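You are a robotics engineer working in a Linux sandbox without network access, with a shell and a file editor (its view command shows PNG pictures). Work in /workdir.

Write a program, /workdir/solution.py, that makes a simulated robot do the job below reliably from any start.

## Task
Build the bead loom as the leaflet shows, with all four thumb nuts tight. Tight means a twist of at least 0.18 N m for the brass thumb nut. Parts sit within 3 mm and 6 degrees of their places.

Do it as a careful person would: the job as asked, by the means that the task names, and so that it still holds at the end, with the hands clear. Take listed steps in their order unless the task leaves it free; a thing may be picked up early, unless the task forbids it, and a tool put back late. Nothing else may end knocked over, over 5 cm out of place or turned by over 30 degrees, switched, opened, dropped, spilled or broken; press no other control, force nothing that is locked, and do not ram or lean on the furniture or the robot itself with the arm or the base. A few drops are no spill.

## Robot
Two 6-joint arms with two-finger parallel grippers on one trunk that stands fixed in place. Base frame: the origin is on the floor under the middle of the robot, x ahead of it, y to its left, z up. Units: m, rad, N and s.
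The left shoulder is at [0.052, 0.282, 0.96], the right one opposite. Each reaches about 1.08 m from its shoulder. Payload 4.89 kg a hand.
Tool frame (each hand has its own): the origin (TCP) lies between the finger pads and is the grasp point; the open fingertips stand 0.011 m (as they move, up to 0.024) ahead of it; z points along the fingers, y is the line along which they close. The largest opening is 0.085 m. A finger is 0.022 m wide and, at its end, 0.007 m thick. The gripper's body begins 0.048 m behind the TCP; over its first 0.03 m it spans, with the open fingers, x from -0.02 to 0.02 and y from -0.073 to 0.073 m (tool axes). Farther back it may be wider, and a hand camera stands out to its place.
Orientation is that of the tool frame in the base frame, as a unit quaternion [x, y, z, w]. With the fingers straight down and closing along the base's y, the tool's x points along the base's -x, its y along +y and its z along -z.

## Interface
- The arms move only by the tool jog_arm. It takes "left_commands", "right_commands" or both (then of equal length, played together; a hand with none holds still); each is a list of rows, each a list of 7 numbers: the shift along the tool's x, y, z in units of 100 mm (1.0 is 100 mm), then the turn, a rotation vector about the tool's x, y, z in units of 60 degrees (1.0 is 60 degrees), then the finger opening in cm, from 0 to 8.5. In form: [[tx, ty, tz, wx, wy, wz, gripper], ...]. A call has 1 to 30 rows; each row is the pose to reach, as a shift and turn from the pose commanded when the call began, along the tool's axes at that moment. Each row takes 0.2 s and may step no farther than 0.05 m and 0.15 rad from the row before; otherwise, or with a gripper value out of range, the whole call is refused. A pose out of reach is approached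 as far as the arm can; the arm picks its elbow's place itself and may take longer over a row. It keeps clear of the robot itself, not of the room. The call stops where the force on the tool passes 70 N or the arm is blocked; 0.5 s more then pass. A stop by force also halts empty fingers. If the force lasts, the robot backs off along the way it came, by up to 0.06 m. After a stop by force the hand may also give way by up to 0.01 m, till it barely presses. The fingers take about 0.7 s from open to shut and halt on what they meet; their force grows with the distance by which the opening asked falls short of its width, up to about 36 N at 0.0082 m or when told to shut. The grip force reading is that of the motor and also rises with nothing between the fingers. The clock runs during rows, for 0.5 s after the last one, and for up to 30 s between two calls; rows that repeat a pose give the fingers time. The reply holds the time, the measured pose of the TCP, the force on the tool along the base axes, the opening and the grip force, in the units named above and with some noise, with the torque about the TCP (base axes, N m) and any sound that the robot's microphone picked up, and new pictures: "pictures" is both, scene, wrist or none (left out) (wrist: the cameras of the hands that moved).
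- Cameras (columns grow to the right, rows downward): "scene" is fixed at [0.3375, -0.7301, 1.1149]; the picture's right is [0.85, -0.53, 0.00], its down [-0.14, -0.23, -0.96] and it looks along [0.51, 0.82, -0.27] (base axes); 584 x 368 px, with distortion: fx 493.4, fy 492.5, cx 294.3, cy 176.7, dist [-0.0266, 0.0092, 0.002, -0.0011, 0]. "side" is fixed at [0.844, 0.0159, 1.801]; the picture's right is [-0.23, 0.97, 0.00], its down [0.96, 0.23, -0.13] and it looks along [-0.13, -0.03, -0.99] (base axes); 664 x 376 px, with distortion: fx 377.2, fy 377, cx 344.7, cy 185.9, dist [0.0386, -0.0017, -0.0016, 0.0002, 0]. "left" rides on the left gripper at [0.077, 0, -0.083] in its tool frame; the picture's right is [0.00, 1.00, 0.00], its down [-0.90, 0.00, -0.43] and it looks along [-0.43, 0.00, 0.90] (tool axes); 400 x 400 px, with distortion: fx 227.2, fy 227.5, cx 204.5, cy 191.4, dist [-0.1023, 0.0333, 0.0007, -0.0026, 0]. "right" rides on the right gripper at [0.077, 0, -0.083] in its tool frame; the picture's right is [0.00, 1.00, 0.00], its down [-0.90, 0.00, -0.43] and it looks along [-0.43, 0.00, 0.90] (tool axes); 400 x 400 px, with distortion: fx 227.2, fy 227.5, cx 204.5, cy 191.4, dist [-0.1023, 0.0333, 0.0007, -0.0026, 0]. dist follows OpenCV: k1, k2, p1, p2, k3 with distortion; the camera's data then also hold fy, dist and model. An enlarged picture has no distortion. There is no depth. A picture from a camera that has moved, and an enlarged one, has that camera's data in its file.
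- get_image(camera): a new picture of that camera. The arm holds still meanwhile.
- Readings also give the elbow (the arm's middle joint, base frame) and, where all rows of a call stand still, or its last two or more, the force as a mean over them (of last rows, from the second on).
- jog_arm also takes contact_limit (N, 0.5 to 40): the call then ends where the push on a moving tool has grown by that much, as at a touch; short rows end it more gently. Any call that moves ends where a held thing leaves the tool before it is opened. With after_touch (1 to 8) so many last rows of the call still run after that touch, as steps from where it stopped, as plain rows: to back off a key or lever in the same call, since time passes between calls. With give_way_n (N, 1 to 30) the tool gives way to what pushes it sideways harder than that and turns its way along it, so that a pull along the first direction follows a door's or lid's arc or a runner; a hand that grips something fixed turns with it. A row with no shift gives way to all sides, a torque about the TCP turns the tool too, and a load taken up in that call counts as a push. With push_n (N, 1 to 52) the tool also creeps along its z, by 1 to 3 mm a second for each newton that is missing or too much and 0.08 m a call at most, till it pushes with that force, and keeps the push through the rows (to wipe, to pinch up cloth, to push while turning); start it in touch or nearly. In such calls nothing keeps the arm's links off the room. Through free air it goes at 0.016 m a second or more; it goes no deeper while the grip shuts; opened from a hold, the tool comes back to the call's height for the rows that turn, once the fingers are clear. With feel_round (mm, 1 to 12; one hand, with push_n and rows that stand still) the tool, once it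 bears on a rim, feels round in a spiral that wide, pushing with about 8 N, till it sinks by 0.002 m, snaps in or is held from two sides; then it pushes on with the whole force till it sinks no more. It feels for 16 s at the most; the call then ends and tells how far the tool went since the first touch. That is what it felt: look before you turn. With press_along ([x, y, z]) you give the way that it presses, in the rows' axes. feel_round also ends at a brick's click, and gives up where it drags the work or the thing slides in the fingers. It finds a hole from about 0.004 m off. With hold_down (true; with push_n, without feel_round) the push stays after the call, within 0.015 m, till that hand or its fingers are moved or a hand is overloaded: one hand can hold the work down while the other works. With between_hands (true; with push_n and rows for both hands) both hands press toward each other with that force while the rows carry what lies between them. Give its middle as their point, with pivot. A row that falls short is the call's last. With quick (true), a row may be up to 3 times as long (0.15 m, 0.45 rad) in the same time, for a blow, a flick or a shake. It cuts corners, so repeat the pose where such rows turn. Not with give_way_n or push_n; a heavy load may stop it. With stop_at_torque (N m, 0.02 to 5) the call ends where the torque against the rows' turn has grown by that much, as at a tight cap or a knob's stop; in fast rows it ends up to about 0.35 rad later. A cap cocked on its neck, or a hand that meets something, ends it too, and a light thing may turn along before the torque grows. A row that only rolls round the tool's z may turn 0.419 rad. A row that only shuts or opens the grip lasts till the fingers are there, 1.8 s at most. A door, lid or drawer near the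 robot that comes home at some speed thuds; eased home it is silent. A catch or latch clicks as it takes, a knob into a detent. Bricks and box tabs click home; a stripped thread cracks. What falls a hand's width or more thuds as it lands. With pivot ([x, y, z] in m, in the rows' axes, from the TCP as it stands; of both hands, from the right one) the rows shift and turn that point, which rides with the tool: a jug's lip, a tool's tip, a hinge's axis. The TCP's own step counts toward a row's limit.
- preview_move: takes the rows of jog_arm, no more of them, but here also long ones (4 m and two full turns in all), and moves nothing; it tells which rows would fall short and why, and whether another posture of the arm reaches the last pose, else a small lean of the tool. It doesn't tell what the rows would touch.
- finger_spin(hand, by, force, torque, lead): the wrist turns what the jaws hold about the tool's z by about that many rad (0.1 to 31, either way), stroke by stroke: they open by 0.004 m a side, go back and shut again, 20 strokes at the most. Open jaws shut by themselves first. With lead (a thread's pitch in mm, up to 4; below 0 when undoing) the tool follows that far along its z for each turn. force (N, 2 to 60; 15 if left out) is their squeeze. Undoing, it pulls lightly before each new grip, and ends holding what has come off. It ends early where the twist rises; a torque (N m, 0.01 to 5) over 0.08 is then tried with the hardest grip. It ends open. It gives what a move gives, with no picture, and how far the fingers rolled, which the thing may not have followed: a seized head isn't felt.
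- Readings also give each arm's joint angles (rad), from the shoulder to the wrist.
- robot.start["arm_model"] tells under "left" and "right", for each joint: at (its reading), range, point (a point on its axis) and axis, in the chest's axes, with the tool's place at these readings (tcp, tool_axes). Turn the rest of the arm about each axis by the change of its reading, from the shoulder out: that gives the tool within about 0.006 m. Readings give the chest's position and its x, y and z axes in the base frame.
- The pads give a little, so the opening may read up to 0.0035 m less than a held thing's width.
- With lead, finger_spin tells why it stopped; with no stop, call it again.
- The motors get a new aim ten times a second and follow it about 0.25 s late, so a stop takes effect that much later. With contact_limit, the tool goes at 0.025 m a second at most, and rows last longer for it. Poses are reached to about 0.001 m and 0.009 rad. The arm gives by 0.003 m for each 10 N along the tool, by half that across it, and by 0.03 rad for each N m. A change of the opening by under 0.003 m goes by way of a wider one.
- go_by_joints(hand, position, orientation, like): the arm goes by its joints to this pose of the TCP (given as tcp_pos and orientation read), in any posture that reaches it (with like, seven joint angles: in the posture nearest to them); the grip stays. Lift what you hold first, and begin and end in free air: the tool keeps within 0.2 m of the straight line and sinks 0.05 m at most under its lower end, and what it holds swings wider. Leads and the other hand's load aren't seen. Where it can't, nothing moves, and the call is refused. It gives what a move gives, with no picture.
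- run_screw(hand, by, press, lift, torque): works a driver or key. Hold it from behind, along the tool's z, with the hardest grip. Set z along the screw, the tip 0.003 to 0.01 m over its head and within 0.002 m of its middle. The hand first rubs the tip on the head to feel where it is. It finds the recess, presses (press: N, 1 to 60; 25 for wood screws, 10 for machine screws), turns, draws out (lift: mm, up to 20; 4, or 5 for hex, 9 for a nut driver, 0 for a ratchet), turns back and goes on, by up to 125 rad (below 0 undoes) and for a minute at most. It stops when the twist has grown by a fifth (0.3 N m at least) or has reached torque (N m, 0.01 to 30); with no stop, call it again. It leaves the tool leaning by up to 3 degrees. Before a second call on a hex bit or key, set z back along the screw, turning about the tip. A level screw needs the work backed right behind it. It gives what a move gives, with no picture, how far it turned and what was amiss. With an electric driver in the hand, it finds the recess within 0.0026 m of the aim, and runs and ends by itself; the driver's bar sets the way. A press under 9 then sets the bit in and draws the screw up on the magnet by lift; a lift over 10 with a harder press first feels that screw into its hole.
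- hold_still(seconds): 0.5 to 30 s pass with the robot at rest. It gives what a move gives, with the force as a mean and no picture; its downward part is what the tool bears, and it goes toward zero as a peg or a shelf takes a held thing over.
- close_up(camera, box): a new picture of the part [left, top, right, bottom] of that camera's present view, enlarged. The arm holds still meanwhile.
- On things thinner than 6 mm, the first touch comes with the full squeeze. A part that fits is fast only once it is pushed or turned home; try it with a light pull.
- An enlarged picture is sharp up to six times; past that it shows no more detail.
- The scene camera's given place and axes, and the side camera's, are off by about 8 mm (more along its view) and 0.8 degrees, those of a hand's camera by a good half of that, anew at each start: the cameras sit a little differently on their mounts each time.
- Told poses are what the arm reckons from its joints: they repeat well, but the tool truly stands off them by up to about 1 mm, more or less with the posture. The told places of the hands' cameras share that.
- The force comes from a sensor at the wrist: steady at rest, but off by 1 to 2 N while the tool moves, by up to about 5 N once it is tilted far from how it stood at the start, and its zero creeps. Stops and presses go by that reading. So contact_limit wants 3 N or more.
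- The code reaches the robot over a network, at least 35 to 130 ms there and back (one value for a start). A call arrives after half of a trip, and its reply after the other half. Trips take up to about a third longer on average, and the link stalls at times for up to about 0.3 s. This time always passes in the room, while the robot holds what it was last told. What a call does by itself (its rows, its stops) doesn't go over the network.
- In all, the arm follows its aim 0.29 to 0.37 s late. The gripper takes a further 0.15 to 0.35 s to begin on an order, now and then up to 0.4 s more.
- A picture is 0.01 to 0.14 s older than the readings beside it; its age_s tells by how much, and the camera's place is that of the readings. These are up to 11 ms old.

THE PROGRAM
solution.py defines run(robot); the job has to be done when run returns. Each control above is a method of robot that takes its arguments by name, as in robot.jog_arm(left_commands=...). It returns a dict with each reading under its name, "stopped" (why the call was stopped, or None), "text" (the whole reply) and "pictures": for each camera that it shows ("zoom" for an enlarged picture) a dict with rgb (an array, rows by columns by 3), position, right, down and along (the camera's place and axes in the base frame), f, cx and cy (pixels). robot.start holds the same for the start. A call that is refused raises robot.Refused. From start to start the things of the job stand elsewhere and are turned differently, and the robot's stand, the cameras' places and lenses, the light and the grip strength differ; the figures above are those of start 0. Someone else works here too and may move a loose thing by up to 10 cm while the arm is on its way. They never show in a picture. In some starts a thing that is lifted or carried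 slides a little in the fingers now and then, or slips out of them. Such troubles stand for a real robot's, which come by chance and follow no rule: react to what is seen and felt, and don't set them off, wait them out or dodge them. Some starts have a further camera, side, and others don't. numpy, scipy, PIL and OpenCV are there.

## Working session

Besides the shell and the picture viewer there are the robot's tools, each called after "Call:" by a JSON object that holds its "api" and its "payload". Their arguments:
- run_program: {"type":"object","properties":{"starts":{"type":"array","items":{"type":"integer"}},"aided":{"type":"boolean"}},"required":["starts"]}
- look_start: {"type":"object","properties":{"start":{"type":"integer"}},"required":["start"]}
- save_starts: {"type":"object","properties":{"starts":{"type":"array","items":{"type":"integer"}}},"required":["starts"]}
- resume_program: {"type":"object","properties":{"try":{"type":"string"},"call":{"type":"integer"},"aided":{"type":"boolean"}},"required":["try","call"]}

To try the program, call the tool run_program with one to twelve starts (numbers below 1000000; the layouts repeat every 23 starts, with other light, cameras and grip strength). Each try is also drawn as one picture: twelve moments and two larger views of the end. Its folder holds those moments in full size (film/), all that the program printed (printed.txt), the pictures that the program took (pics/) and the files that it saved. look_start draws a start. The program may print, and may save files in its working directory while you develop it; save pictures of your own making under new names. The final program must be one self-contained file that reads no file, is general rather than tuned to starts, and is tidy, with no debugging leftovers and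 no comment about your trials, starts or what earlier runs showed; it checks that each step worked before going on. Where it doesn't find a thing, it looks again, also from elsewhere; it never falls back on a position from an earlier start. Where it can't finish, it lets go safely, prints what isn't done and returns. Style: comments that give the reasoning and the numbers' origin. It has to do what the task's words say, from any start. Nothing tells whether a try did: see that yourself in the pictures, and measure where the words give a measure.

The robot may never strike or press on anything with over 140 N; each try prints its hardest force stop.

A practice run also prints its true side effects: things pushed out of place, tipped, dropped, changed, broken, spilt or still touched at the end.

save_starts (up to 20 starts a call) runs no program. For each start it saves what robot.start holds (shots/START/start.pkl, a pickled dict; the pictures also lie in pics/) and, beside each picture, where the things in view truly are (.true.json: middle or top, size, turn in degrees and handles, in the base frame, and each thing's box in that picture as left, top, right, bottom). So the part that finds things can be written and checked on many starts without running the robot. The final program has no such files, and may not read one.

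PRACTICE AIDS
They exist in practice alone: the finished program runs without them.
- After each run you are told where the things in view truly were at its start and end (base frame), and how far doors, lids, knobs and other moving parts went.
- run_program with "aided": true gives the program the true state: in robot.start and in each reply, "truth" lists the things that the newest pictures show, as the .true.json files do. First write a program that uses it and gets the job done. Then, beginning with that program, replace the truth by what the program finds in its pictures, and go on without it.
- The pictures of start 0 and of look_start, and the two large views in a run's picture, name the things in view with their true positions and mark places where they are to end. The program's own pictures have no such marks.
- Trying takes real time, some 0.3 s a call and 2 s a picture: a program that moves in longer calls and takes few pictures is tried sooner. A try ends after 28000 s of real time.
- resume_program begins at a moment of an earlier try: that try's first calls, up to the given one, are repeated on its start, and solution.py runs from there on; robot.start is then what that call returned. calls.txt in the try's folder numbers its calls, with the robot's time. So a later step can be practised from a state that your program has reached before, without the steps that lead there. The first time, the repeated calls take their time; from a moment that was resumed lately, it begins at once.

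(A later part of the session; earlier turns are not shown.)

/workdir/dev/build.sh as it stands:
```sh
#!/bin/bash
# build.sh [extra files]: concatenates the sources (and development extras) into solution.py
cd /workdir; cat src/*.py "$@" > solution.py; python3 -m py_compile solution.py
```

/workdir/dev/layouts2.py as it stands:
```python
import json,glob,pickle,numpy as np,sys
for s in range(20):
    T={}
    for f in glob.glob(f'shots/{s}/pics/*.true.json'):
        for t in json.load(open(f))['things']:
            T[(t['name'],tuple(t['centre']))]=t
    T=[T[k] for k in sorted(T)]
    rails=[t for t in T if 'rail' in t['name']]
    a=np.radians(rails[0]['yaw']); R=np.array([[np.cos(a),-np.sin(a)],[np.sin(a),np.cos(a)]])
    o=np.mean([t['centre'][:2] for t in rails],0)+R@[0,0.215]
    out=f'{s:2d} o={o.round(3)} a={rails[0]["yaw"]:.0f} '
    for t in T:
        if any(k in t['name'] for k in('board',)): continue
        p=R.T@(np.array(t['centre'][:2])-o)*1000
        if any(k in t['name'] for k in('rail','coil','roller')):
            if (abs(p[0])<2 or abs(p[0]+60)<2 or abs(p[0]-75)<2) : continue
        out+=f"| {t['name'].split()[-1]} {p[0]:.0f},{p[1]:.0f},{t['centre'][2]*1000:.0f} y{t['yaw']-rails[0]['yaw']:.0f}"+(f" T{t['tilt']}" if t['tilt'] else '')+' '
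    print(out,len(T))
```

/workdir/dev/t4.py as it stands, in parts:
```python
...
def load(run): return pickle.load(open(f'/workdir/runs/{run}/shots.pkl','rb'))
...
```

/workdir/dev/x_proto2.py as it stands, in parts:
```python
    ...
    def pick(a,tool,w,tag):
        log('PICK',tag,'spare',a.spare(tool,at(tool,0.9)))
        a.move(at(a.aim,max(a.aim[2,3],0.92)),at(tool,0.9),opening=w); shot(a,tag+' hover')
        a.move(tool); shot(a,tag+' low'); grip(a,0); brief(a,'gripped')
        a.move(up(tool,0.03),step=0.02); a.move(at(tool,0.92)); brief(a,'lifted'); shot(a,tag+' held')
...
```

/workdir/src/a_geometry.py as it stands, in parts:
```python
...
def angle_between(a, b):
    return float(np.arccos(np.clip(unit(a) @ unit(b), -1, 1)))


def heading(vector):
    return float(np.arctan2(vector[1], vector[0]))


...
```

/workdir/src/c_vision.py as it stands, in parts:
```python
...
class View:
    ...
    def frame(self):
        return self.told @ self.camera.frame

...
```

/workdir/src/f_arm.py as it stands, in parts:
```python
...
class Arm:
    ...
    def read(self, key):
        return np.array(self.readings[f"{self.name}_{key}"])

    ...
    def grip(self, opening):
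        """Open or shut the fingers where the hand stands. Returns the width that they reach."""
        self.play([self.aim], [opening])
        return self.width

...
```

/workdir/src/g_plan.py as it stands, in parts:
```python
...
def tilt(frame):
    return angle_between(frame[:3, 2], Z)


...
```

```bash
cd /workdir; cat src/h_job.py
```

```text
# ---------------------------------------------------------------- the job
# For each half of the board: the point looked at, the camera's distance, its yaw and its slant.
VIEWPOINTS = [((-0.02, 0.36), 0.33, 0.0, 0.35), ((0.0, 0.24), 0.3, 0.8, 0.25), ((-0.02, 0.19), 0.33, 0.0, 0.35),
              ((-0.02, 0.02), 0.33, 0.0, 0.35), ((0.0, 0.1), 0.3, -1.0, 0.3)]
TABLE_HEIGHTS = np.arange(0.69, 0.82, 0.015)
ZOOM = {NUT: 0.04, ROLLER: 0.07, COIL: 0.07, DISH: 0.085}  # radius of the enlarged picture of a part
SEATED = 2.3 * MM  # half of the 5 mm by which a rail stands high when it hangs on the studs' shoulders
PITCH = 1 * MM
STROKE = 5.7  # rad: the last joint's travel from +2.85 to -2.85
TIGHT = 0.27  # N m: half as much again as is asked for
TROUBLES = 14  # attempts that may go wrong before the job is given up


class Job:
    def __init__(self, robot):
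        readings = dict(robot.start)
        self.robot, self.arms = robot, [Arm(robot, readings, name) for name in ("left", "right")]
        self.site, self.surveys, self.tight = None, 0, set()
        self.held = {}  # for each arm that holds a part, its transfer

    # ------------------------------------------------------------ looking
    def find_bench(self):
        """Find the board roughly in the first pictures, then survey it and fit it with the cameras' mounts."""
        hands = [arm.hand for arm in self.arms]
        views = [View(picture, None, hands) for picture in self.robot.start["pictures"].values()]
        board = find_board(views, TABLE_HEIGHTS)
        for bearing, arm in itertools.product((0.0, 0.6, 1.2), self.arms):
            yaw = bearing * np.sign(arm.shoulder[1])
            tool = arm.viewpoint(at_height(spin(Z, yaw) @ shift(0.75), 0.75)[:3, 3], 0.55, yaw, 0.5)
            if board is None and tool is not None:
                self.make_way(arm)
                arm.move(tool)
                views.append(arm.look())
                board = find_board(views, TABLE_HEIGHTS)
        if board is None:
            raise Trouble("the board was not found")
        views = self.survey(board.frame)
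        board = find_board(views, TABLE_HEIGHTS) or board
        frames = []
        for arm in self.arms:
            if own := [view for view in views if view.camera is arm.camera]:
                fit([board], own, FREE * [3, 3, 3, 0, 0, 0.5], (18, 10, 6, 3, 2), pads=arm.pads)
                arm.camera.learn_felt(own)
                frames.append(board.frame)
        if board.support < 0.4:
            raise Trouble("the board's edges were not found")
        self.site = Site(Bench(pose(np.mean(frames, axis=0)[:3, 3], board.frame[:3, :3])), self.arms)
        return views

    def survey(self, board):
        """Pictures of the whole board. Each survey looks from other angles, in case of glare or a hidden part."""
        twist = (0, 0.35, -0.35)[self.surveys % 3]
        self.surveys += 1
        views = []
        for side in (1, -1):
            arm = max(self.arms, key=lambda arm: arm.posture(board @ shift(0, 0.3 * side, 0.15) @ DOWN)[0])
            self.make_way(arm)
            for (x, y), distance, yaw, slant in VIEWPOINTS:
                tool = arm.viewpoint(apply(board, (x, y * side, 0)), distance,
                                     heading(board[:, 0]) + side * (yaw + twist), slant + abs(twist) / 3)
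                if tool is not None:
                    arm.move(self.raised(arm), tool)
                    views.append(arm.look())
        return views

    def take_stock(self, views):
        """Find the base and every part that is not yet in the loom, looking again while some are missing."""
        site = self.site
        for attempt in range(3):
            if attempt or not views:
                views = [*views, *self.survey(site.bench.frame)]
            site.loose = []
            if not self.find_base(views):
                continue
            shape = PLACES[min(len(site.filled), len(PLACES) - 1)].shape
            for index in self.open_places(shape):  # a part that slips out over its place can drop into it
                if self.sits_in(index, views) > 0.45:
                    site.filled += (index,)
            for shape in (SIDE, DISH, RAIL, ROLLER, COIL, NUT):
                if count := len(self.open_places(shape)):
                    site.loose += site.bench.search(shape, count, views, [site.loom, *site.loose])
            if len(site.loose) + len(site.filled) == len(PLACES):
                return
        if site.base is None:
            raise Trouble("the base was not found")

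    def find_base(self, views):
        site = self.site
        if site.base is not None and self.refit_loom(views) > 0.55:
            return True
        for base in site.bench.search(BASE, 1, views, []):
            if site.base is not None and base.frame[:3, 0] @ site.base.frame[:3, 0] < 0:
                base.frame = base.frame @ spin(Z, np.pi)
            site.base = base
            return self.refit_loom(views) > 0.4
        return False

    def refit_loom(self, views, others=()):
        """Follow the loom, which is light and shifts by a mm or two as it is worked on. Returns the support."""
        loom = self.site.loom
        fit([loom], views, LEVEL / 2, pixel_reaches(loom, views, (4, 2, 1, 0.6)), [*others, *self.site.loose])
        if loom.support > 0.4:
            self.site.base.frame = loom.frame
        return loom.support

    def open_places(self, shape):
        return [index for index, place in enumerate(PLACES) if place.shape is shape and index not in self.site.filled]

    def sits_in(self, index, views):
        """How well, from 0 to 1, the pictures show a part in this place; a nut may stand anywhere on its stud."""
        site, shape = self.site, PLACES[index].shape
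        part, others = Thing(shape, site.slot(index)), [site.loom]
        freedom = np.array([2, 2, 4 if shape is NUT else 1.5, 0, 0, 20]) * MM
        fit([part], views, freedom, pixel_reaches(part, views, (3, 2, 1, 0.6)), others)
        return part.support * np.sqrt(stands_out(part, views, others))

    # ------------------------------------------------------------ moving
    def raised(self, arm, tool=None):
        """A tool pose, or the present one, raised to travel height with whatever the arm holds."""
        tool, held = arm.aim if tool is None else tool, self.held.get(arm)
        if self.site is None:
            return tool
        return self.site.raised(tool, *((held.part.shape, held.grip) if held else ()))

    def travel(self, arm, goal, opening=None):
        self.make_way(arm)
        arm.move(self.raised(arm), self.raised(arm, goal), goal, opening=opening)

    def send_home(self, arm):
        if gap(arm.aim, arm.home)[0] > 0.01:
            arm.move(self.raised(arm), arm.home)

    def make_way(self, arm):
        self.send_home(self.arms[arm is self.arms[0]])

    def check_hold(self, arm):
        held = self.held[arm]
        if abs(arm.width - held.grip.width) > 2.5 * MM:
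            raise Trouble(f"the {held.part.shape.name} is not between the fingers")

    def take(self, transfer, pick):
        """Feel the last way to a part and grip it."""
        arm, part, grip = transfer[:3]
        if arm.feel(pick, 4 * MM) > 2.5 * MM:
            raise Trouble(f"the fingers touched something on their way to the {part.shape.name}")
        if abs(arm.grip(0) - grip.width) > 2.5 * MM:
            arm.grip(grip.opening)
            raise Trouble(f"the fingers did not close squarely on the {part.shape.name}")
        x, _, z = (inverse(pick) @ arm.tool)[:3, 3]  # the pads centre the part only along the closing axis
        self.held[arm] = transfer._replace(grip=grip._replace(frame=grip.frame @ shift(x, 0, z)))

    def sight(self, arm, part):
        """Look at a part from where the hand stands above it. Returns the pose that it is seen at."""
        site, shape = self.site, part.shape
        view = arm.look(part.position, ZOOM[shape]) if shape in ZOOM else arm.look()
        seen = site.bench.refine(part, [view], [thing for thing in site.things(part) if thing not in site.bench.fixed])
        if seen.support < 0.35:
            raise Trouble(f"the {shape.name} is not where it was expected")
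        return seen.frame

    def fetch(self, transfer):
        """Look at a part from just above, take it and lift it clear. False if it lies otherwise than planned for."""
        arm, part, grip, pick, _ = transfer
        top = apply(part.frame, part.shape.corners)[:, 2].max()
        depth = (top - apply(pick, fingertip(grip.opening) * Z)[2]) / -pick[2, 2]
        self.travel(arm, pick @ shift(z=-depth - 20 * MM), grip.opening)
        expected, part.frame = part.frame, self.sight(arm, part)
        change = motion(part.shape, expected, part.frame)
        distance, angle = gap(expected, change @ expected)
        if distance > 6 * MM or angle > 0.1:
            return False
        arm.move(change @ pick @ shift(z=-depth - 5 * MM))
        self.take(transfer, change @ pick)
        arm.move(shift(z=12 * MM) @ arm.aim, step=0.008)  # slowly, off its pegs or out of its cradle
        self.check_hold(arm)
        return True

    def see_held(self, arm, view, others=()):
        """Where a held part is: as it was gripped, unless the picture shows that it slid or swung between the pads."""
        held, trials = self.held[arm], []
        for freedom, reaches in (((2, 0.7, 0.3, 0, 2, 8), (3, 1.5, 1, 0.6)), ((8, 0.7, 8, 0, 150, 8), (9, 6, 3, 1.5, 0.6))):
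            part = Thing(held.part.shape, arm.tool @ inverse(held.grip.frame))
            fit([part], [view], np.kron(np.eye(2), arm.tool[:3, :3]) * freedom * MM,
                pixel_reaches(part, [view], reaches), others)
            trials.append(part)
        part = trials[bool(trials[1].support > trials[0].support + 0.12)]
        if part.support < 0.3:
            raise Trouble(f"the {part.shape.name} has shifted in the fingers")
        return part

    def let_go(self, arm):
        """Open a little, draw the fingers back along themselves and rise to travel height."""
        self.held.pop(arm, None)
        if arm.opening < arm.width - 2 * MM:
            arm.grip(min(arm.width + RELEASE, OPEN))
        clear = arm.aim @ shift(z=-0.025)
        arm.move(clear, self.raised(arm, clear))

    def set_down(self, arm, drop):
        """Put what an arm holds on a level spot."""
        _, part, grip, _, _ = self.held[arm]
        if part.shape is BASE:  # it hangs by one stud, so it is kept low all the way
            arm.move(at_height(drop, arm.aim[2, 3]), step=0.02)
        else:
            self.travel(arm, self.raised(arm, drop))
        if arm.feel(shift(z=6 * MM) @ drop, 5 * MM) < MM:
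            arm.feel(shift(z=-4 * MM) @ drop, 2 * MM)
        self.let_go(arm)
        frame = drop @ inverse(grip.frame)
        part.frame = pose(frame[:3, 3], tidy_axes(part.shape, frame[:3, :3]))
        part.frame = self.sight(arm, part)

    def relocate(self, transfer):
        if self.fetch(transfer):
            self.set_down(transfer.arm, transfer.drop)

    def stand_up(self, giving, taking, index):
        """Pass a side that lies flat from one hand to the other, then fit it or set it down upright."""
        if not self.fetch(giving):
            return
        giver, taker, site = giving.arm, taking.arm, self.site
        self.travel(giver, giving.drop)
        taker.move(taking.pick @ shift(z=-0.12), taking.pick @ shift(z=-0.045), opening=taking.grip.opening)
        side = self.see_held(giver, taker.look(others=[giver.hand]))
        pick = side.frame @ taking.grip.frame
        taker.move(pick @ shift(z=-0.03))
        self.take(taking, pick)
        del self.held[giver]
        giver.grip(giving.grip.opening)
        giver.move(giver.aim @ shift(z=-0.06))
        self.send_home(giver)
        self.check_hold(taker)
        drop = site.plan_drop(taking, [site.slot(index)])
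        if drop is None:
            self.put_aside(taker)
        else:
            self.insert(taking._replace(drop=drop), index)

    def put_aside(self, arm):
        """Set down a held part on a free spot nearby, or else where it was taken from."""
        held = self.held[arm]
        arm.move(*([] if held.part.shape is BASE else [self.raised(arm)]), step=0.015)
        drop = self.site.plan_drop(held, self.site.free_spots(held.part, arm.aim[:3, 3]))
        self.set_down(arm, held.pick if drop is None else drop)

    # ------------------------------------------------------------ fitting
    def align(self, arm, on_base):
        """The tool pose that brings the held part to this pose on the base.

        The part and the loom are measured in one picture, so that the camera's and the arm's errors cancel.
        """
        site = self.site
        self.check_hold(arm)
        view = arm.look()
        close = arm.look(arm.tool[:3, 3] + 0.02 * arm.tool[:3, 2], ZOOM[NUT]) if self.held[arm].part.shape is NUT else view
        part = self.see_held(arm, close)
        if self.refit_loom([view], [part]) < 0.4:
            raise Trouble("the loom is not where it was expected")
        return motion(part.shape, part.frame, site.base.frame @ on_base) @ arm.tool

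    def wiggle(self, arm, radius):
        """Circle with a light push, rocking a little, so that holes find their studs and pins their notches."""
        swings = [(min(1, k / 6, (18 - k) / 2), 0.9 * k) for k in range(1, 19)]
        poses = [shift(size * radius * np.cos(phase), size * radius * np.sin(phase)) @ arm.aim
                 @ spin(arm.aim[2, :3], 8 * size * radius * np.sin(phase / 2.5)) for size, phase in swings]
        arm.play(poses, push_n=4, press_along=[float(-value) for value in arm.aim[2, :3]])

    def seat(self, arm, drop, entry):
        """Lower the held part into its place, slowly wherever it may meet something. True once it is seated."""
        def height():
            return arm.tool[2, 3] - drop[2, 3]

        # On a long way in, the studs' tips and their shoulders 11 mm below come first, then a free stretch.
        stages = [(entry - 14 * MM, 2 * MM), (5 * MM, 5 * MM)] * (entry > 20 * MM) + [(-4 * MM, 1.5 * MM)]
        arm.move(shift(z=entry + 4 * MM) @ drop)
        for radius in (0, 1 * MM, 1.7 * MM):
            if radius:
                self.wiggle(arm, radius)
            for level, step in stages:
                if height() > max(level + MM, SEATED) and arm.feel(shift(z=level) @ drop, step) > 0.8 * MM:
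                    break
            self.check_hold(arm)
            if height() < SEATED:
                return True
        return False

    def insert(self, transfer, index):
        """Bring the held part over its place, line it up, seat it, let go and see that it is there."""
        arm, part, grip, _, drop = transfer
        site, place = self.site, PLACES[index]
        on_base = inverse(site.base.frame) @ drop @ inverse(grip.frame)
        for _ in range(3):
            self.travel(arm, self.raised(arm, drop))
            drop = self.align(arm, on_base)
            if self.seat(arm, drop, place.entry):
                break
            arm.move(self.raised(arm), step=0.015)
        else:
            raise Trouble(f"the {part.shape.name} does not go into its place")
        self.let_go(arm)
        site.loose.remove(part)
        views = [arm.look()]
        self.refit_loom(views, [Thing(part.shape, site.slot(index))])
        if self.sits_in(index, views) < 0.25:
            raise Trouble(f"the {part.shape.name} is not seen in its place")
        site.filled += (index,)

    # ------------------------------------------------------------ nuts
    def start_nut(self, transfer, index):
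        """Set the held nut on its stud's tip and screw it on."""
        arm, part, _, _, drop = transfer
        site, entry = self.site, PLACES[index].entry
        # Seen from 28 mm over the stud, the nut does not hide the stud's tip from the camera.
        self.travel(arm, shift(z=entry + 28 * MM) @ arm.rolled(drop, STROKE / 2))
        drop = self.align(arm, PLACES[index].frame)
        if angle_between(drop[:3, 2], -Z) > 0.06:
            raise Trouble("the nut has tilted in the fingers")
        arm.move(shift(z=entry + 4 * MM) @ drop)
        arm.feel(shift(z=entry - 5 * MM) @ drop, 1 * MM)
        self.check_hold(arm)
        height = arm.tool[2, 3] - drop[2, 3]
        if height > entry + 2.5 * MM:
            raise Trouble("the nut does not sit on its stud")
        del self.held[arm]
        site.loose.remove(part)
        site.filled += (index,)
        self.screw(arm, index, height)

    def resume_nut(self, index):
        """Take hold of a nut that is on its stud but not yet tight, and screw it on."""
        grip = grips(NUT)[0]
        arm = max(self.arms, key=lambda arm: arm.posture(self.nut_tool(arm, index, 0))[0])
        self.travel(arm, self.nut_tool(arm, index, 0.035), grip.opening)
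        self.refit_loom([arm.look()])
        height = self.nut_height(arm, index)
        if arm.feel(self.nut_tool(arm, index, height), 3 * MM) > 2.5 * MM:
            raise Trouble("the fingers touched something on their way to the nut")
        self.screw(arm, index, height)

    def nut_tool(self, arm, index, height):
        """The tool pose on a nut this high above its seat, with the whole stroke of the last joint before it."""
        return arm.rolled(pose(self.site.slot(index)[:3, 3] + height * Z) @ grips(NUT)[0].frame, STROKE / 2)

    def nut_height(self, arm, index):
        """How high above its seat an enlarged picture shows the nut."""
        site = self.site
        nut = Thing(NUT, shift(z=2 * MM) @ site.slot(index))
        views = [arm.look(nut.position, ZOOM[NUT])]
        rest = Thing(make_loom(tuple(other for other in site.filled if other != index)), site.base.frame)
        fit([nut], views, np.array([0.5, 0.5, 4, 0, 0, 0]) * MM, pixel_reaches(nut, views, (4, 2, 1, 0.6)), [rest])
        if nut.support < 0.3:
            site.unfill(index)
            raise Trouble("the nut is not seen on its stud")
        return nut.position[2] - site.slot(index)[2, 3]

    def stroke(self, arm, index, angle, rows, sink, opening, twist):
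        """Grip the nut and turn it clockwise about its stud, sinking with it. True if the twist was reached."""
        axis = pose(self.site.slot(index)[:3, 3])
        poses = [shift(z=-sink * t) @ axis @ spin(Z, -angle * t) @ inverse(axis) @ arm.aim
                 for t in np.arange(rows + 1) / rows]
        stopped = arm.play(poses, [opening] * len(poses), stop_at_torque=twist)
        if abs(arm.width - grips(NUT)[0].width) > 2.5 * MM:
            self.site.unfill(index)
            raise Trouble("the nut came off its stud")
        if stopped and "torque" not in stopped:
            raise Trouble(f"the {arm.name} arm was stopped ({stopped})")
        return bool(stopped)

    def screw(self, arm, index, height):
        """Run a nut down stroke by stroke, from this height above its seat, and tighten it."""
        width, lead, down = grips(NUT)[0].width, PITCH * STROKE / (2 * np.pi), False
        for count in range(15):  # 7 mm of thread take 8 strokes
            if down:  # slowly and with the full grip, as the twist now grows by 0.5 N m a radian
                if self.stroke(arm, index, 1.1, 29, 0, 0, TIGHT):
                    break
                down = False
            else:
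                # The first stroke also presses the nut onto the thread. With half the full grip,
                # the pads slip before the delay of the stop can overtighten it.
                sink = np.clip(height, 0, lead + MM * (count == 0))
                down = self.stroke(arm, index, STROKE, 14, sink, width - 4.5 * MM, 0.12)
                height -= sink
            start = self.nut_tool(arm, index, height)
            back = STROKE / 2 - arm.posture(arm.aim)[1]
            poses = [arm.aim, *(start @ spin(Z, angle) for angle in np.linspace(back, 0, int(back / 0.41) + 2)[1:])]
            arm.play(poses, [width + 9 * MM] * len(poses))
        else:
            raise Trouble("the nut does not get tight")
        self.let_go(arm)
        self.refit_loom([arm.look()])
        if self.nut_height(arm, index) > 3 * MM:
            raise Trouble("the nut is not down on the rail")
        self.tight.add(index)

    # ------------------------------------------------------------ the steps
    def step(self):
        """Do the next thing that the leaflet calls for, or what has to be done to make it possible."""
        site = self.site
        for index in site.filled:
            if PLACES[index].shape is NUT and index not in self.tight:
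                return self.resume_nut(index)
        if not site.filled and (stand := site.best_stand()) is not None:
            return self.move_base(stand)
        shape = PLACES[len(site.filled)].shape
        # The place that is hardest to reach goes first, while there is a choice of parts.
        index = min(self.open_places(shape),
                    key=lambda index: max(arm.posture(pose(site.slot(index)[:3, 3]) @ DOWN)[0] for arm in self.arms))
        parts = [part for part in site.loose if part.shape is shape]
        best = NO_PLAN
        for part in parts:
            best = min(best, site.plan_fitting(part, index, best[0]), key=lambda plan: plan[0])
        if transfer := best[1]:
            if self.fetch(transfer):
                (self.start_nut if shape is NUT else self.insert)(transfer, index)
            return None
        for part in parts:
            if shape is SIDE and tilt(part.frame) > 1 and (transfers := site.plan_hand_over(part)):
                return self.stand_up(*transfers, index)
            if transfer := site.plan_parking(part, index):
                return self.relocate(transfer)
        for part, other in itertools.product(parts, site.loose):  # clear away what crowds it
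            if other is not part and other.room([part], 0.03) < 25 * MM and (transfer := site.plan_parking(other)):
                return self.relocate(transfer)
        raise Trouble(f"no {shape.name} was found that can be taken")

    def move_base(self, stand):
        """Clear the way for the base, one part at a time, then bring it within reach."""
        site = self.site
        blockers = site.blockers(stand)
        for part in blockers:
            if transfer := site.plan_parking(part, reserved=site.sweep(stand)):
                return self.relocate(transfer)
        if not blockers and (transfer := site.plan(site.base, stand)[1]):
            return self.relocate(transfer)
        raise Trouble("the base cannot be brought within reach")

    def free_hands(self):
        """Get both hands clear of the work, the empty one first, setting down safely what they hold."""
        self.held = {arm: held for arm, held in self.held.items() if arm.width > 3 * MM}
        for arm in sorted(self.arms, key=lambda arm: arm in self.held):
            if arm in self.held:
                self.put_aside(arm)
            elif gap(arm.aim, arm.home)[0] > 0.01:
                self.let_go(arm)
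            self.send_home(arm)

    def build(self):
        if self.site is None:
            self.take_stock(self.find_bench())
        else:
            self.take_stock([])
        for _ in range(60):  # 13 parts, of which each may need moving aside and a second look
            if len(self.tight) == len(STUDS):
                return
            self.step()
        raise Trouble("the work does not get on")

    def left_to_do(self):
        filled = self.site.filled if self.site else ()
        return [f"{place.shape.name} not {'tight' if index in filled else 'fitted'}" for index, place in enumerate(PLACES)
                if index not in (self.tight if place.shape is NUT else filled)]


def run(robot):
    job = Job(robot)
    for _ in range(TROUBLES):
        try:
            job.free_hands()
            job.build()
            break
        except Trouble as trouble:
            print(f"Trouble: {trouble}.")
    for _ in range(3):
        try:
            job.free_hands()
            break
        except Trouble as trouble:
            print(f"Trouble: {trouble}.")
    undone = job.left_to_do()
    print("Not done: " + ", ".join(undone) + "." if undone else "The loom is built and all four nuts are tight.")
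```

```bash
cd /workdir; cat dev/common.py dev/dry.py dev/ed.py dev/mosaic.py; python3 dev/layouts2.py
```

```text
import sys,glob,pickle,time
sys.path.insert(0,'/workdir/dev')
for f in sorted(glob.glob('/workdir/src/[a-h]_*.py')): exec(compile(open(f).read(),f,'exec'))
from mosaic import mosaic
np.set_printoptions(precision=2,suppress=True,linewidth=170)
SH={'base':BASE,'dish':DISH,'side':SIDE,'rail':RAIL,'roller':ROLLER,'bar':COIL,'nut':NUT,'board':BOARD}
def from_truth(t):
    sh=SH.get(t['name'].split()[-1])
    if sh is None: return None
    p=np.array(t['centre'],float); yaw=np.radians(t['yaw'])
    if sh is BASE: p[2]-=0.042
    if sh is BOARD: p[2]=0.75; yaw+=np.pi/2
    if sh in(ROLLER,COIL): yaw+=np.pi/2
    return Thing(sh,pose(p,turn(Z*yaw)))
def mkview(s,mounts):
    h=s['cam']; r=s['read']
    if h not in('left','right'): return View(s['pic'])
    tool=pose(r[h+'_tcp_pos'],Rotation.from_quat(r[h+'_orientation']).as_matrix())
    v=View(s['pic'],mounts[h],[Thing(make_hand(round(r[h+'_grip_width']*1000)),tool)]); v.opening=r[h+'_grip_width']; return v
def overlay(v,things,k=3,crop=None,found=None):
    im=cv2.resize(v.rgb,None,fx=k,fy=k,interpolation=cv2.INTER_CUBIC)
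    for t in things:
        P,_,o=t.shape.edges_from(apply(inverse(t.frame),v.frame[:3,3]))
        W=apply(t.frame,P); s=v.shows(W,things+v.hands if t.shape.name!='pads' else [])
        for (u,w),oo in zip((v.project(W[s])+0.5)*k-0.5,o[s]):
            cv2.circle(im,(int(u*16),int(w*16)),int(16*1.1),(255,0,0) if oo.any() else (0,255,0),-1,cv2.LINE_AA,4)
    if crop: im=im[crop[1]*k:crop[3]*k,crop[0]*k:crop[2]*k]
    return im
def show(t): return f"{t.shape.name} {t.position*1000} rot {np.degrees(turn_vector(t.frame))} s={t.support:.2f}"

def truths(S):
    T=[]
    for s in S:
        for t in s['truth']:
            th=from_truth(t)
            if th and th.shape is not BOARD and not any(o.shape is th.shape and np.linalg.norm(o.position-th.position)<0.01 for o in T):
                th.tilt=t['tilt'] if th.shape not in(ROLLER,COIL) else 0
                if th.shape is SIDE and th.tilt>80: th.frame=th.frame@spin(X,np.pi/2)
                T.append(th)
    rails=[t for t in T if t.shape is RAIL]
    return Thing(BOARD,pose([*np.mean([t.position[:2] for t in rails],0),0.75],rails[0].frame[:3,:3])@shift(y=0.215)),T
RUNS=sorted(glob.glob('/workdir/runs/012_*'))+['/workdir/runs/008_start13']

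import json
def startview(r,h,mount):
    j=json.load(open(f'{r}/pics/000_{h}.json')); j['rgb']=cv2.imread(f'{r}/pics/000_{h}.png')[...,::-1]
    st=pickle.load(open('/workdir/shots/%s/start.pkl'%r.split('start')[-1],'rb'))
    if h not in('left','right'): return View(st['pictures'][h])
    tool=pose(st[h+'_tcp_pos'],Rotation.from_quat(st[h+'_orientation']).as_matrix())
    return View(st['pictures'][h],mount,[Thing(make_hand(85),tool)])

def calibrated(r):
    S=pickle.load(open(r+'/shots.pkl','rb'))
    board,T=truths(S); cams={h:Camera() for h in('left','right')}
    V=[mkview(s,cams) for s in S]
    for h in cams:
        W=[v for v in V if v.camera is cams[h]]
        if not W: continue
        v0=startview(r,h,cams[h]); pads=(v0,Thing(make_pads(0.085),v0.hands[0].frame))
        find_pads(*pads); b=Thing(BOARD,board.frame)
        fit([b],W,[0.01,0.01,0.01,1e-4,1e-4,0.02],[10,6,3,2],pads=pads)
        cams[h].learn_felt(W)
    return V,b,T,S
# planning-only run over the saved layouts
from common import *
def layout(n):
    st=pickle.load(open(f'/workdir/shots/{n}/start.pkl','rb'))
    T=[t for f in glob.glob(f'/workdir/shots/{n}/**/*.true.json',recursive=True) for t in (lambda j:j if isinstance(j,list) else j.get('things',j))(json.load(open(f)))]
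    b,P=truths([dict(truth=T)])
    for p in P:
        if p.shape is NUT: p.frame=pose(p.position,b.frame[:3,:3])
        if p.shape in(NUT,DISH) and p.tilt>5:
            l=apply(inverse(b.frame),p.position); out=-X if abs(l[0])-0.165>abs(l[1])-0.36 else np.sign(l[1])*Y
            p.frame=pose(p.position,tidy_axes(p.shape,turn(np.radians(p.tilt)*np.cross(Z,b.frame[:3,:3]@out))@p.frame[:3,:3]))
    return st,b,P
class Rob:
    class Refused(Exception): pass
def brief(site,t):
    l=lambda f:apply(inverse(site.bench.frame),f[:3,3])[:2]*1000
    g=t.grip; f=g.frame
    return '%s %s'%(t.arm.name[0].upper(),t.part.shape.name[:4])+'(%d,%d)'%tuple(l(t.part.frame))+(' g%.2f'%g.cost if g.cost else '')+''.join(' lean%.2f'%angle_between(x[:3,2],-Z) if angle_between(x[:3,2],-Z)>0.02 else '' for x in(t.pick,t.drop))
class Dry(Job):
    def fetch(self,t): self.log.append(brief(self.site,t)+' sp%d/%d'%(t.arm.spare(t.pick)*1000,t.arm.spare(self.site.raised(t.drop,t.part.shape,t.grip))*1000)); return True
    def set_down(self,arm,drop): pass
    def relocate(self,t):
        self.fetch(t); f=t.drop@inverse(t.grip.frame); t.part.frame=pose(f[:3,3],tidy_axes(t.part.shape,f[:3,:3]))
        self.log[-1]+=' PARK(%d,%d)'%tuple(apply(inverse(self.site.bench.frame),f[:3,3])[:2]*1000)
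    def insert(self,t,i): self.site.loose.remove(t.part); self.site.filled+=(i,)
    def start_nut(self,t,i): self.insert(t,i); self.tight.add(i)
    def stand_up(self,g,t,i):
        self.fetch(g); d=self.site.plan_drop(t,[self.site.slot(i)]); self.log[-1]+=' HANDOVER u%d '%(g.grip.frame[0,3]*1000)+('ok' if d is not None else 'aside')
        if d is not None: self.insert(t,i)
        else:
            d=self.site.plan_drop(t,self.site.free_spots(t.part,t.pick[:3,3])); t.part.frame=d@inverse(t.grip.frame)
if __name__=='__main__':
  for n in map(int,sys.argv[1:]) if len(sys.argv)>1 else range(20):
    st,b,P=layout(n); r=Rob(); r.start=st; j=Dry(r); j.log=[]
    j.site=Site(Bench(b.frame),j.arms); j.site.base=[p for p in P if p.shape is BASE][0]; j.site.loose=[p for p in P if p.shape is not BASE]
    t0=time.time(); worst=0
    try:
        for _ in range(40):
            if len(j.tight)==4: break
            t1=time.time(); j.step(); worst=max(worst,time.time()-t1)
    except Trouble as e: j.log.append('TROUBLE '+str(e))
    print(n,b.position[:2],len(j.log),'%.0fs worst %.0f'%(time.time()-t0,worst),' | '.join(j.log),flush=True)
class Ed:
    def __init__(s,p): s.p='/workdir/src/'+p; s.s=open(s.p).read()
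    def rep(s,old,new):
        assert s.s.count(old)==1,(s.s.count(old),old); s.s=s.s.replace(old,new); return s
    def between(s,a,b,new):
        i=s.s.index(a); j=s.s.index(b,i) if b else len(s.s); s.s=s.s[:i]+new+s.s[j:]; return s
    def save(s): open(s.p,'w').write(s.s)
import sys,glob
from PIL import Image, ImageDraw
def mosaic(fs,out,cols=3,size=500,rot=0):
    rows=(len(fs)+cols-1)//cols
    W=Image.new('RGB',(cols*size,rows*size))
    for i,f in enumerate(fs):
        im=Image.open(f).convert('RGB') if isinstance(f,str) else Image.fromarray(f)
        if rot: im=im.rotate(rot)
        k=size/max(im.size); im=im.resize((int(im.size[0]*k),int(im.size[1]*k)),Image.LANCZOS)
        if isinstance(f,str): ImageDraw.Draw(im).text((3,3),f.split('/')[-1],fill=(255,255,0))
        W.paste(im,((i%cols)*size,(i//cols)*size))
    W.save(out)
if __name__=='__main__':
    mosaic(sys.argv[4:],'/workdir/dev/v.png',int(sys.argv[1]),int(sys.argv[2]),int(sys.argv[3]))
 0 o=[0.81  0.025] a=0 | base 65,0,792 y-90 | nut -180,-58,747 y70 | nut -175,-123,749 y-35 T22 | nut -62,-135,757 y47 | nut -41,-73,757 y-61 | side 0,190,775 y0 | side 0,245,775 y0 | dish -112,-3,759 y77  15
 1 o=[0.858 0.031] a=0 | base 64,0,792 y-90 | nut -159,91,757 y2 | nut -112,-145,757 y-69 | nut -43,-150,757 y51 | nut -8,-346,757 y-63 | side -70,262,775 y-177 | side -1,190,775 y0 | dish -82,7,759 y28  14
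 2 o=[0.625 0.52 ] a=45 | base 66,-0,792 y-90 | nut -190,34,747 y-17 | nut -195,-121,747 y-4 | nut -86,-147,757 y-194 | nut -107,-352,757 y33 | side -70,267,775 y0 | side -0,190,775 y0 | dish -74,75,759 y-90  14
 3 o=[0.81  0.025] a=0 | base 65,0,792 y-90 | nut -197,-135,747 y49 | nut -191,-64,747 y55 | nut -187,-184,747 y-83 | nut -44,129,757 y133 | side 0,190,775 y0 | side 0,245,775 y0 | dish -133,56,759 y168  15
 4 o=[0.81  0.125] a=0 | base 65,0,792 y-90 | nut -176,-226,749 y87 T23 | nut -151,-138,757 y-22 | nut -103,-90,757 y-124 | nut 43,-394,747 y-142 | side -33,204,775 y-177 | side 0,245,775 y0 | dish -64,104,759 y-69  15
 5 o=[ 0.86  -0.025] a=0 | base 65,-0,792 y-90 | nut -175,160,749 y-81 T22 | nut -121,-346,757 y146 | nut -42,-71,757 y141 | nut -23,-14,757 y-26 | side 0,190,775 y0 | side 53,411,748 y173 T90 | dish -182,-84,755 y-88 T13  14
 6 o=[0.81  0.075] a=0 | base 65,0,792 y-90 | nut -182,-158,747 y-165 | nut -148,-33,757 y22 | nut -142,105,757 y-20 | nut -42,-107,757 y97 | side 0,190,775 y0 | side 0,245,775 y0 | dish -59,7,759 y87  15
 7 o=[0.86  0.025] a=0 | base 65,0,792 y-90 | nut -180,165,747 y92 | nut -173,-248,752 y-98 T63 | nut -172,85,752 y64 T56 | nut -127,13,757 y-80 | side 0,190,775 y0 | side 0,245,775 y0 | dish -69,92,759 y151  14
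 8 o=[0.81  0.075] a=0 | base 65,0,792 y-90 | nut -191,97,747 y-27 | nut -189,40,747 y-111 | nut -158,-122,757 y-71 | nut -149,-344,757 y72 | side 0,190,775 y0 | side 0,245,775 y0 | dish -59,88,759 y88  15
 9 o=[0.86  0.075] a=0 | base 65,0,792 y-90 | nut -174,-168,751 y-98 T47 | nut -159,-325,757 y-162 | nut -153,-79,757 y-115 | nut 14,264,757 y111 | side -79,391,748 y-180 T90 | side 0,190,775 y0 | dish -126,102,759 y35  15
10 o=[ 0.86  -0.025] a=0 | base 65,-0,792 y-90 | nut -174,-231,750 y158 T47 | nut -138,-59,757 y-114 | nut -104,-341,757 y-97 | nut -37,-3,757 y-177 | side 0,190,775 y0 | side 0,245,775 y0 | dish -44,93,759 y-76  15
11 o=[0.86  0.075] a=0 | base 65,0,792 y-90 | nut -173,197,751 y-155 T51 | nut -163,-109,757 y81 | nut -100,-370,749 y-76 T23 | nut -61,-143,757 y12 | side -32,262,775 y6 | side 0,190,775 y0 | dish -113,43,759 y147  15
12 o=[0.86  0.025] a=0 | base 65,0,792 y-90 | nut -182,3,747 y-176 | nut -178,-272,749 y83 T16 | nut -174,162,751 y-117 T47 | nut -24,-113,757 y-27 | side 0,190,775 y0 | side 85,400,748 y179 T90 | dish -54,13,759 y-67  14
13 o=[0.86  0.125] a=0 | base 46,13,792 y92 | nut -153,-93,757 y159 | nut -106,-34,757 y-126 | nut -89,192,757 y96 | nut 78,-378,747 y164 | side -162,228,775 y96 | side 120,390,748 y174 T90 | dish -75,75,759 y-90  15
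14 o=[0.81  0.125] a=0 | base 65,0,792 y-90 | nut -175,-17,749 y60 T23 | nut -132,129,757 y-179 | nut -99,-16,757 y-62 | nut -18,-392,747 y107 | side 0,190,775 y0 | side 0,245,775 y0 | dish -84,-109,759 y-132  15
15 o=[ 0.81  -0.025] a=0 | base 65,-0,792 y-90 | nut -193,61,747 y121 | nut -173,-236,751 y84 T52 | nut -148,100,757 y-173 | nut -119,-115,757 y-14 | side 0,190,775 y0 | side 121,393,765 y-17 | dish -75,75,759 y-90  15
16 o=[ 0.81  -0.025] a=0 | base 65,-0,792 y-90 | nut -185,-4,747 y21 | nut -178,45,749 y67 T16 | nut -157,-295,757 y53 | nut -54,-82,757 y-3 | side -53,380,765 y179 | side 0,190,775 y0 | dish -154,-106,759 y69  14
17 o=[0.81  0.075] a=0 | base 65,0,792 y-90 | nut -173,210,751 y156 T54 | nut -74,154,757 y17 | nut -43,-375,747 y-22 | nut -20,81,757 y-2 | side 0,190,775 y0 | side 0,245,775 y0 | dish -111,380,755 y-172 T11  14
18 o=[0.81  0.025] a=0 | base 65,0,792 y-90 | nut -182,52,747 y-143 | nut -174,176,751 y-82 T47 | nut -149,-9,757 y-102 | nut -52,-357,757 y104 | side 0,190,775 y0 | side 0,245,775 y0 | dish -107,-97,759 y1  15
19 o=[ 0.81  -0.025] a=0 | base 65,-0,792 y-90 | nut -190,62,747 y-108 | nut -187,-191,747 y-45 | nut -95,-375,747 y140 | nut -21,117,757 y-73 | side 0,190,775 y0 | side 0,245,775 y0 | dish -85,22,759 y-178  15
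```

```bash
cd /workdir; cat dev/x_test1.py | head -60; cat runs/013_start0/printed.txt | tail -20; ls runs/013_start0 runs/013_start0/pics | head -30; python3 - <<'E'
import pickle
S=pickle.load(open('/workdir/runs/012_start5/shots.pkl','rb'))
for t in S[0]['truth']: print(t)
E
```

```text
def run(robot):
    np.set_printoptions(precision=4,suppress=True)
    readings=dict(robot.start)
    L,R=arms=[Arm(robot,readings,h) for h in('left','right')]
    for a in arms: a.move(a.home)
    a=L; a.move(a.rolled(a.aim,2.85)); print('roll',a.read('joint angles')[-1])
    for e in (0.001,0.003):
        start=a.aim; axis=pose(start[:3,3]+[e,0,0])
        ps=[shift(z=-0.002*t)@axis@spin(Z,-5.7*t)@inverse(axis)@start for t in np.arange(1,15)/14]
        try: print(e,a.play(ps,stop_at_torque=0.12),a.read('joint angles')[-1],readings['t']); a.play(ps[-2::-1]+[start]); print(a.read('joint angles')[-1],readings['t'],gap(a.aim,a.tool))
        except Trouble as t: print(e,t)
    a.move(a.home)
    site=Site(Bench(pose([0.81,0.025,0.85])),arms); site.base=Thing(BASE,site.bench.frame@spin(Z,np.pi/2))
    for roll in(1,-1):
        part=Thing(SIDE,site.bench.frame@shift(0,0.4,-0.002)@spin(X,roll*np.pi/2)); site.loose=[part]
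        g,t=site.plan_hand_over(part)
        print(g.arm.name,g.drop[:3,3],t.pick[:3,3],g.arm.posture(g.drop),t.arm.posture(t.pick),Thing(make_hand(50),g.drop).room([Thing(make_hand(40),t.pick)],0.1))
        try:
            g.arm.move(g.drop,opening=0.05); t.arm.move(t.pick@shift(z=-0.12),t.pick@shift(z=-0.045),opening=0.04)
            print(t.arm.feel(t.pick,0.004),readings['stopped'],gap(t.arm.tool,t.pick),gap(g.arm.tool,g.drop),t.arm.read('contact_force'))
            robot.get_image(camera='scene'); t.arm.look(); g.arm.look()
            g.arm.move(g.aim if 0 else g.arm.aim@shift(z=-0.08),g.arm.home); t.arm.move(t.arm.home)
        except Trouble as e: print(e,readings['text'][:600])
roll 2.85
0.001 None -2.854 14.9
2.852 18.5 (np.float64(0.0005539386247590535), np.float64(0.0017338764791328728))
0.003 None -2.85 22.0
2.857 25.5 (np.float64(0.0007581873119488253), np.float64(0.005605131196114134))
left [0.7546 0.0383 1.0018] [0.6906 0.0074 1.0069] (np.float64(0.1769539929518512), np.float64(0.20373295365185784), np.float64(0.6996800355714404)) (np.float64(0.20805193437220715), np.float64(-0.21185212587217453), np.float64(0.699068413254271)) 0.02500000000000018
0.0 None (np.float64(0.0008291787917902142), np.float64(0.0035584273896427984)) (np.float64(0.0011378476678384703), np.float64(0.0045833221265943495)) [ 2.   1.  -0.1]
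left [0.6646 0.0352 1.0018] [0.7306 0.0088 1.0069] (np.float64(0.2586036895761965), np.float64(-2.9088778969124554), np.float64(0.697381073878397)) (np.float64(0.17153942111216514), np.float64(2.941435406164037), np.float64(0.6999414517973409)) 0.025000000000000067
0.0 None (np.float64(0.0008784910347467697), np.float64(0.004704155427273276)) (np.float64(0.000705875053601792), np.float64(0.0031929928721059985)) [1.6 0.8 1.1]
runs/013_start0:
calls.txt
film
film.png
pics
printed.txt
solution.py

runs/013_start0/pics:
000_left.json
000_left.png
000_right.json
000_right.png
000_scene.json
000_scene.png
000_side.json
000_side.png
017_scene.json
017_scene.png
018_right.json
018_right.png
019_left.json
019_left.png
031_scene.json
031_scene.png
032_right.json
032_right.png
033_left.json
033_left.png
{'name': 'bead loom base', 'centre': [0.925, -0.025, 0.792], 'size': [0.28, 0.114, 0.083], 'yaw': -90.0, 'tilt': 0, 'foot_top_z': [0.75, 0.833]}
{'name': 'teal bead dish', 'centre': [0.678, -0.109, 0.755], 'size': [0.11, 0.056, 0.018], 'yaw': -88.0, 'tilt': 13, 'foot_top_z': [0.74, 0.771]}
{'name': 'notched loom side', 'centre': [0.86, 0.165, 0.775], 'size': [0.26, 0.016, 0.05], 'yaw': 0.0, 'tilt': 0, 'foot_top_z': [0.75, 0.8]}
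{'name': 'loom cap rail', 'centre': [0.86, -0.215, 0.762], 'size': [0.26, 0.016, 0.009], 'yaw': 0.0, 'tilt': 0, 'foot_top_z': [0.758, 0.767]}
{'name': 'warp roller', 'centre': [0.935, 0.284, 0.766], 'size': [0.022, 0.1, 0.022], 'yaw': -90.0, 'tilt': 15, 'foot_top_z': [0.752, 0.779]}
{'name': 'coil bar', 'centre': [0.935, -0.331, 0.766], 'size': [0.013, 0.1, 0.013], 'yaw': -90.0, 'tilt': 15, 'foot_top_z': [0.758, 0.774]}
{'name': 'notched loom side', 'centre': [0.913, 0.386, 0.748], 'size': [0.26, 0.016, 0.05], 'yaw': 173.0, 'tilt': 90, 'foot_top_z': [0.74, 0.756]}
{'name': 'loom cap rail', 'centre': [0.86, -0.265, 0.762], 'size': [0.26, 0.016, 0.009], 'yaw': 0.0, 'tilt': 0, 'foot_top_z': [0.758, 0.767]}
{'name': 'warp roller', 'centre': [0.8, 0.284, 0.766], 'size': [0.022, 0.1, 0.022], 'yaw': -90.0, 'tilt': 15, 'foot_top_z': [0.752, 0.779]}
{'name': 'coil bar', 'centre': [0.8, -0.331, 0.766], 'size': [0.013, 0.1, 0.013], 'yaw': -90.0, 'tilt': 15, 'foot_top_z': [0.758, 0.774]}
{'name': 'brass thumb nut', 'centre': [0.739, -0.371, 0.757], 'size': [0.026, 0.026, 0.014], 'yaw': 146.0, 'tilt': 0, 'foot_top_z': [0.75, 0.764]}
{'name': 'brass thumb nut', 'centre': [0.818, -0.096, 0.757], 'size': [0.026, 0.026, 0.014], 'yaw': 141.0, 'tilt': 0, 'foot_top_z': [0.75, 0.764]}
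{'name': 'brass thumb nut', 'centre': [0.685, 0.135, 0.749], 'size': [0.026, 0.026, 0.014], 'yaw': -81.0, 'tilt': 22, 'foot_top_z': [0.737, 0.761]}
{'name': 'brass thumb nut', 'centre': [0.837, -0.039, 0.757], 'size': [0.026, 0.026, 0.014], 'yaw': -26.0, 'tilt': 0, 'foot_top_z': [0.75, 0.764]}
{'name': 'blue bead board', 'centre': [0.86, -0.025, 0.753], 'size': [0.72, 0.33, 0.027], 'yaw': -90.0, 'tilt': 0, 'foot_top_z': [0.74, 0.767]}
{'name': 'bead loom base', 'centre': [0.925, -0.025, 0.792], 'size': [0.28, 0.114, 0.083], 'yaw': -90.0, 'tilt': 0, 'foot_top_z': [0.75, 0.833]}
{'name': 'teal bead dish', 'centre': [0.678, -0.109, 0.755], 'size': [0.11, 0.056, 0.018], 'yaw': -88.0, 'tilt': 13, 'foot_top_z': [0.74, 0.771]}
{'name': 'notched loom side', 'centre': [0.86, 0.165, 0.775], 'size': [0.26, 0.016, 0.05], 'yaw': 0.0, 'tilt': 0, 'foot_top_z': [0.75, 0.8]}
{'name': 'loom cap rail', 'centre': [0.86, -0.215, 0.762], 'size': [0.26, 0.016, 0.009], 'yaw': 0.0, 'tilt': 0, 'foot_top_z': [0.758, 0.767]}
{'name': 'warp roller', 'centre': [0.935, 0.284, 0.766], 'size': [0.022, 0.1, 0.022], 'yaw': -90.0, 'tilt': 15, 'foot_top_z': [0.752, 0.779]}
{'name': 'coil bar', 'centre': [0.935, -0.331, 0.766], 'size': [0.013, 0.1, 0.013], 'yaw': -90.0, 'tilt': 15, 'foot_top_z': [0.758, 0.774]}
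{'name': 'notched loom side', 'centre': [0.913, 0.386, 0.748], 'size': [0.26, 0.016, 0.05], 'yaw': 173.0, 'tilt': 90, 'foot_top_z': [0.74, 0.756]}
{'name': 'loom cap rail', 'centre': [0.86, -0.265, 0.762], 'size': [0.26, 0.016, 0.009], 'yaw': 0.0, 'tilt': 0, 'foot_top_z': [0.758, 0.767]}
{'name': 'warp roller', 'centre': [0.8, 0.284, 0.766], 'size': [0.022, 0.1, 0.022], 'yaw': -90.0, 'tilt': 15, 'foot_top_z': [0.752, 0.779]}
{'name': 'coil bar', 'centre': [0.8, -0.331, 0.766], 'size': [0.013, 0.1, 0.013], 'yaw': -90.0, 'tilt': 15, 'foot_top_z': [0.758, 0.774]}
{'name': 'brass thumb nut', 'centre': [0.739, -0.371, 0.757], 'size': [0.026, 0.026, 0.014], 'yaw': 146.0, 'tilt': 0, 'foot_top_z': [0.75, 0.764]}
{'name': 'brass thumb nut', 'centre': [0.818, -0.096, 0.757], 'size': [0.026, 0.026, 0.014], 'yaw': 141.0, 'tilt': 0, 'foot_top_z': [0.75, 0.764]}
{'name': 'brass thumb nut', 'centre': [0.685, 0.135, 0.749], 'size': [0.026, 0.026, 0.014], 'yaw': -81.0, 'tilt': 22, 'foot_top_z': [0.737, 0.761]}
{'name': 'brass thumb nut', 'centre': [0.837, -0.039, 0.757], 'size': [0.026, 0.026, 0.014], 'yaw': -26.0, 'tilt': 0, 'foot_top_z': [0.75, 0.764]}
```

```bash
cd /workdir; cat > dev/x_dev.py <<'E'


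# ================= development wrapper (not part of the final program)
import pickle, traceback, time, functools
np.set_printoptions(precision=1, suppress=True, linewidth=200)
_LOG, _DEPTH, _STATE = [], [0], {}
def _log(*a): _LOG.append('  ' * _DEPTH[0] + ' '.join(map(str, a)))
def _pack(r):
    r = dict(r)
    if r.get('pictures'):
        r['pictures'] = {k: dict(p, rgb=cv2.imencode('.png', np.ascontiguousarray(p['rgb']))[1].tobytes()) for k, p in r['pictures'].items()}
    return r
class _Proxy:
    def __init__(s, robot):
        s._r, s.start, s.Refused, s.calls, s.last = robot, robot.start, robot.Refused, [('start', {}, _pack(robot.start))], dict(robot.start)
    def __getattr__(s, name):
        f = getattr(s._r, name)
        def g(**k):
            try: r = f(**k)
            except s.Refused as e:
                s.calls.append((name, k, str(e))); _log('REFUSED', name, e); raise
            s.calls.append((name, k, _pack(r))); s.last.update(r)
            n = len(s.calls) - 1
            if name == 'jog_arm':
                for h in ('left', 'right'):
                    if h + '_commands' in k:
                        o = {a: b for a, b in k.items() if 'commands' not in a and a != 'press_along'}
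                        _log(f"#{n} t={r['t']} {h[0].upper()} {len(k[h + '_commands'])}rows", o or '', np.array(r[h + '_tcp_pos']) * 1000, 'F', np.array(r[h + '_contact_force']),
                             'Tz %.3f' % r[h + '_torque'][2], 'w %.1f' % (r[h + '_grip_width'] * 1000), 'j %.2f' % r[h + '_joint angles'][-1],
                             ('STOP ' + r['stopped'][:70]) if r['stopped'] else '', *[f'SOUND {v}' for a, v in r.items() if 'sound' in a and v])
            else: _log(f"#{n} t={r.get('t')}", name, k)
            return r
        return g
def _near(name, p):
    T = [t for t in _STATE['robot'].last.get('truth') or [] if name.split()[-1] in t['name'].split()[-1]]
    if not T: return ''
    t = min(T, key=lambda t: np.linalg.norm(np.array(t['centre']) - p))
    c = np.array(t['centre']) - (0.042 * Z if name == 'base' else 0)
    return f"err {(p - c) * 1000} true yaw {t['yaw']} tilt {t['tilt']}"
def _show(v):
    if isinstance(v, Thing):
        return f"{v.shape.name}@{v.position * 1000} yaw {np.degrees(heading(v.frame[:3, 0])):.1f} tilt {np.degrees(tilt(v.frame)):.1f} s={v.support:.2f} " + _near(v.shape.name, v.position)
    if isinstance(v, Transfer): return f"[{v.arm.name} {_show(v.part)} cost {v.grip.cost:.2f} lean {angle_between(v.pick[:3, 2], -Z):.2f}]"
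    if isinstance(v, Arm): return v.name
    if isinstance(v, np.ndarray) and v.shape == (4, 4): return f"T{v[:3, 3] * 1000}/{np.degrees(heading(v[:3, 0])):.1f}/{np.degrees(min(tilt(v), np.pi - tilt(v))):.1f}"
    if isinstance(v, (float, np.floating)): return f"{v:.4f}"
    if isinstance(v, (list, tuple, View)): return '.'
    return str(v)
def _trace(cls, names):
    for name in names.split():
        if not hasattr(cls, name): continue
        def wrap(f, name=name):
            @functools.wraps(f)
            def g(self, *a, **k):
                _log('>', name, *map(_show, a)); n = len(_LOG); _DEPTH[0] += 1; t0 = time.process_time()
                try: r = f(self, *a, **k)
                except Trouble as e:
                    _log('!!', e); raise
                finally: _DEPTH[0] -= 1
                extra = _show(self.site.base) if name == 'refit_loom' else _near(a[1].shape.name, r[:3, 3]) if name == 'sight' else ''
                if r is not None and not isinstance(r, list):
                    if len(_LOG) == n: _LOG[-1] += f' = {_show(r)} {extra}'
                    else: _log('<', name, '=', _show(r), extra)
                if name == 'take_stock':
                    for p in self.site.loose: _log('   ', _show(p))
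                return r
            return g
        setattr(cls, name, wrap(getattr(cls, name)))
_trace(Job, 'find_bench survey take_stock refit_loom sits_in fetch take sight see_held set_down relocate stand_up put_aside align wiggle seat insert start_nut resume_nut nut_height screw move_base free_hands check_nuts')
_trace(Bench, 'refine') if False else None
_run = run
def run(robot):
    _STATE['robot'] = proxy = _Proxy(robot)
    t0 = time.process_time()
    try: _run(proxy)
    except BaseException:
        _log(traceback.format_exc()); print(traceback.format_exc()[-900:])
    finally:
        print('t', proxy.last['t'], 'calls', len(proxy.calls), 'cpu %.0f' % (time.process_time() - t0))
        open(_STATE.get('log', 'log.txt'), 'w').write('\n'.join(_LOG) + '\n')
        if 'log' not in _STATE: pickle.dump(proxy.calls, open('calls.pkl', 'wb'))
E
cat > dev/replay.py <<'E'
# replays a recorded try through the present sources: python3 replay.py RUN [hook code]
from common import *
exec(compile(open('/workdir/dev/x_dev.py').read(),'x_dev.py','exec'))
def unpack(r):
    r=dict(r)
    if r.get('pictures'): r['pictures']={k:dict(p,rgb=cv2.imdecode(np.frombuffer(p['rgb'],np.uint8),1)) for k,p in r['pictures'].items()}
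    return r
class End(BaseException): pass
class Replay:
    class Refused(Exception): pass
    def __init__(s,run,stop=None):
        s.calls=pickle.load(open(glob.glob(f'/workdir/runs/{run}*/calls.pkl')[0],'rb')); s.start=unpack(s.calls[0][2]); s.n=0; s.stop=stop or len(s.calls)-1
    def __getattr__(s,name):
        def g(**k):
            s.n+=1
            if s.n>s.stop: raise End('end of record')
            m,a,r=s.calls[s.n]
            if m!=name or sorted(a)!=sorted(k): raise End(f'diverged at {s.n}: {m} {sorted(a)} vs {name} {sorted(k)}')
            if isinstance(r,str): raise s.Refused(r)
            return unpack(r)
        return g
if __name__=='__main__':
    _STATE['log']='/tmp/replay.txt'; run(Replay(sys.argv[1],int(sys.argv[2]) if len(sys.argv)>2 else None))
E
dev/build.sh dev/x_dev.py
```

```text
(no output)
```

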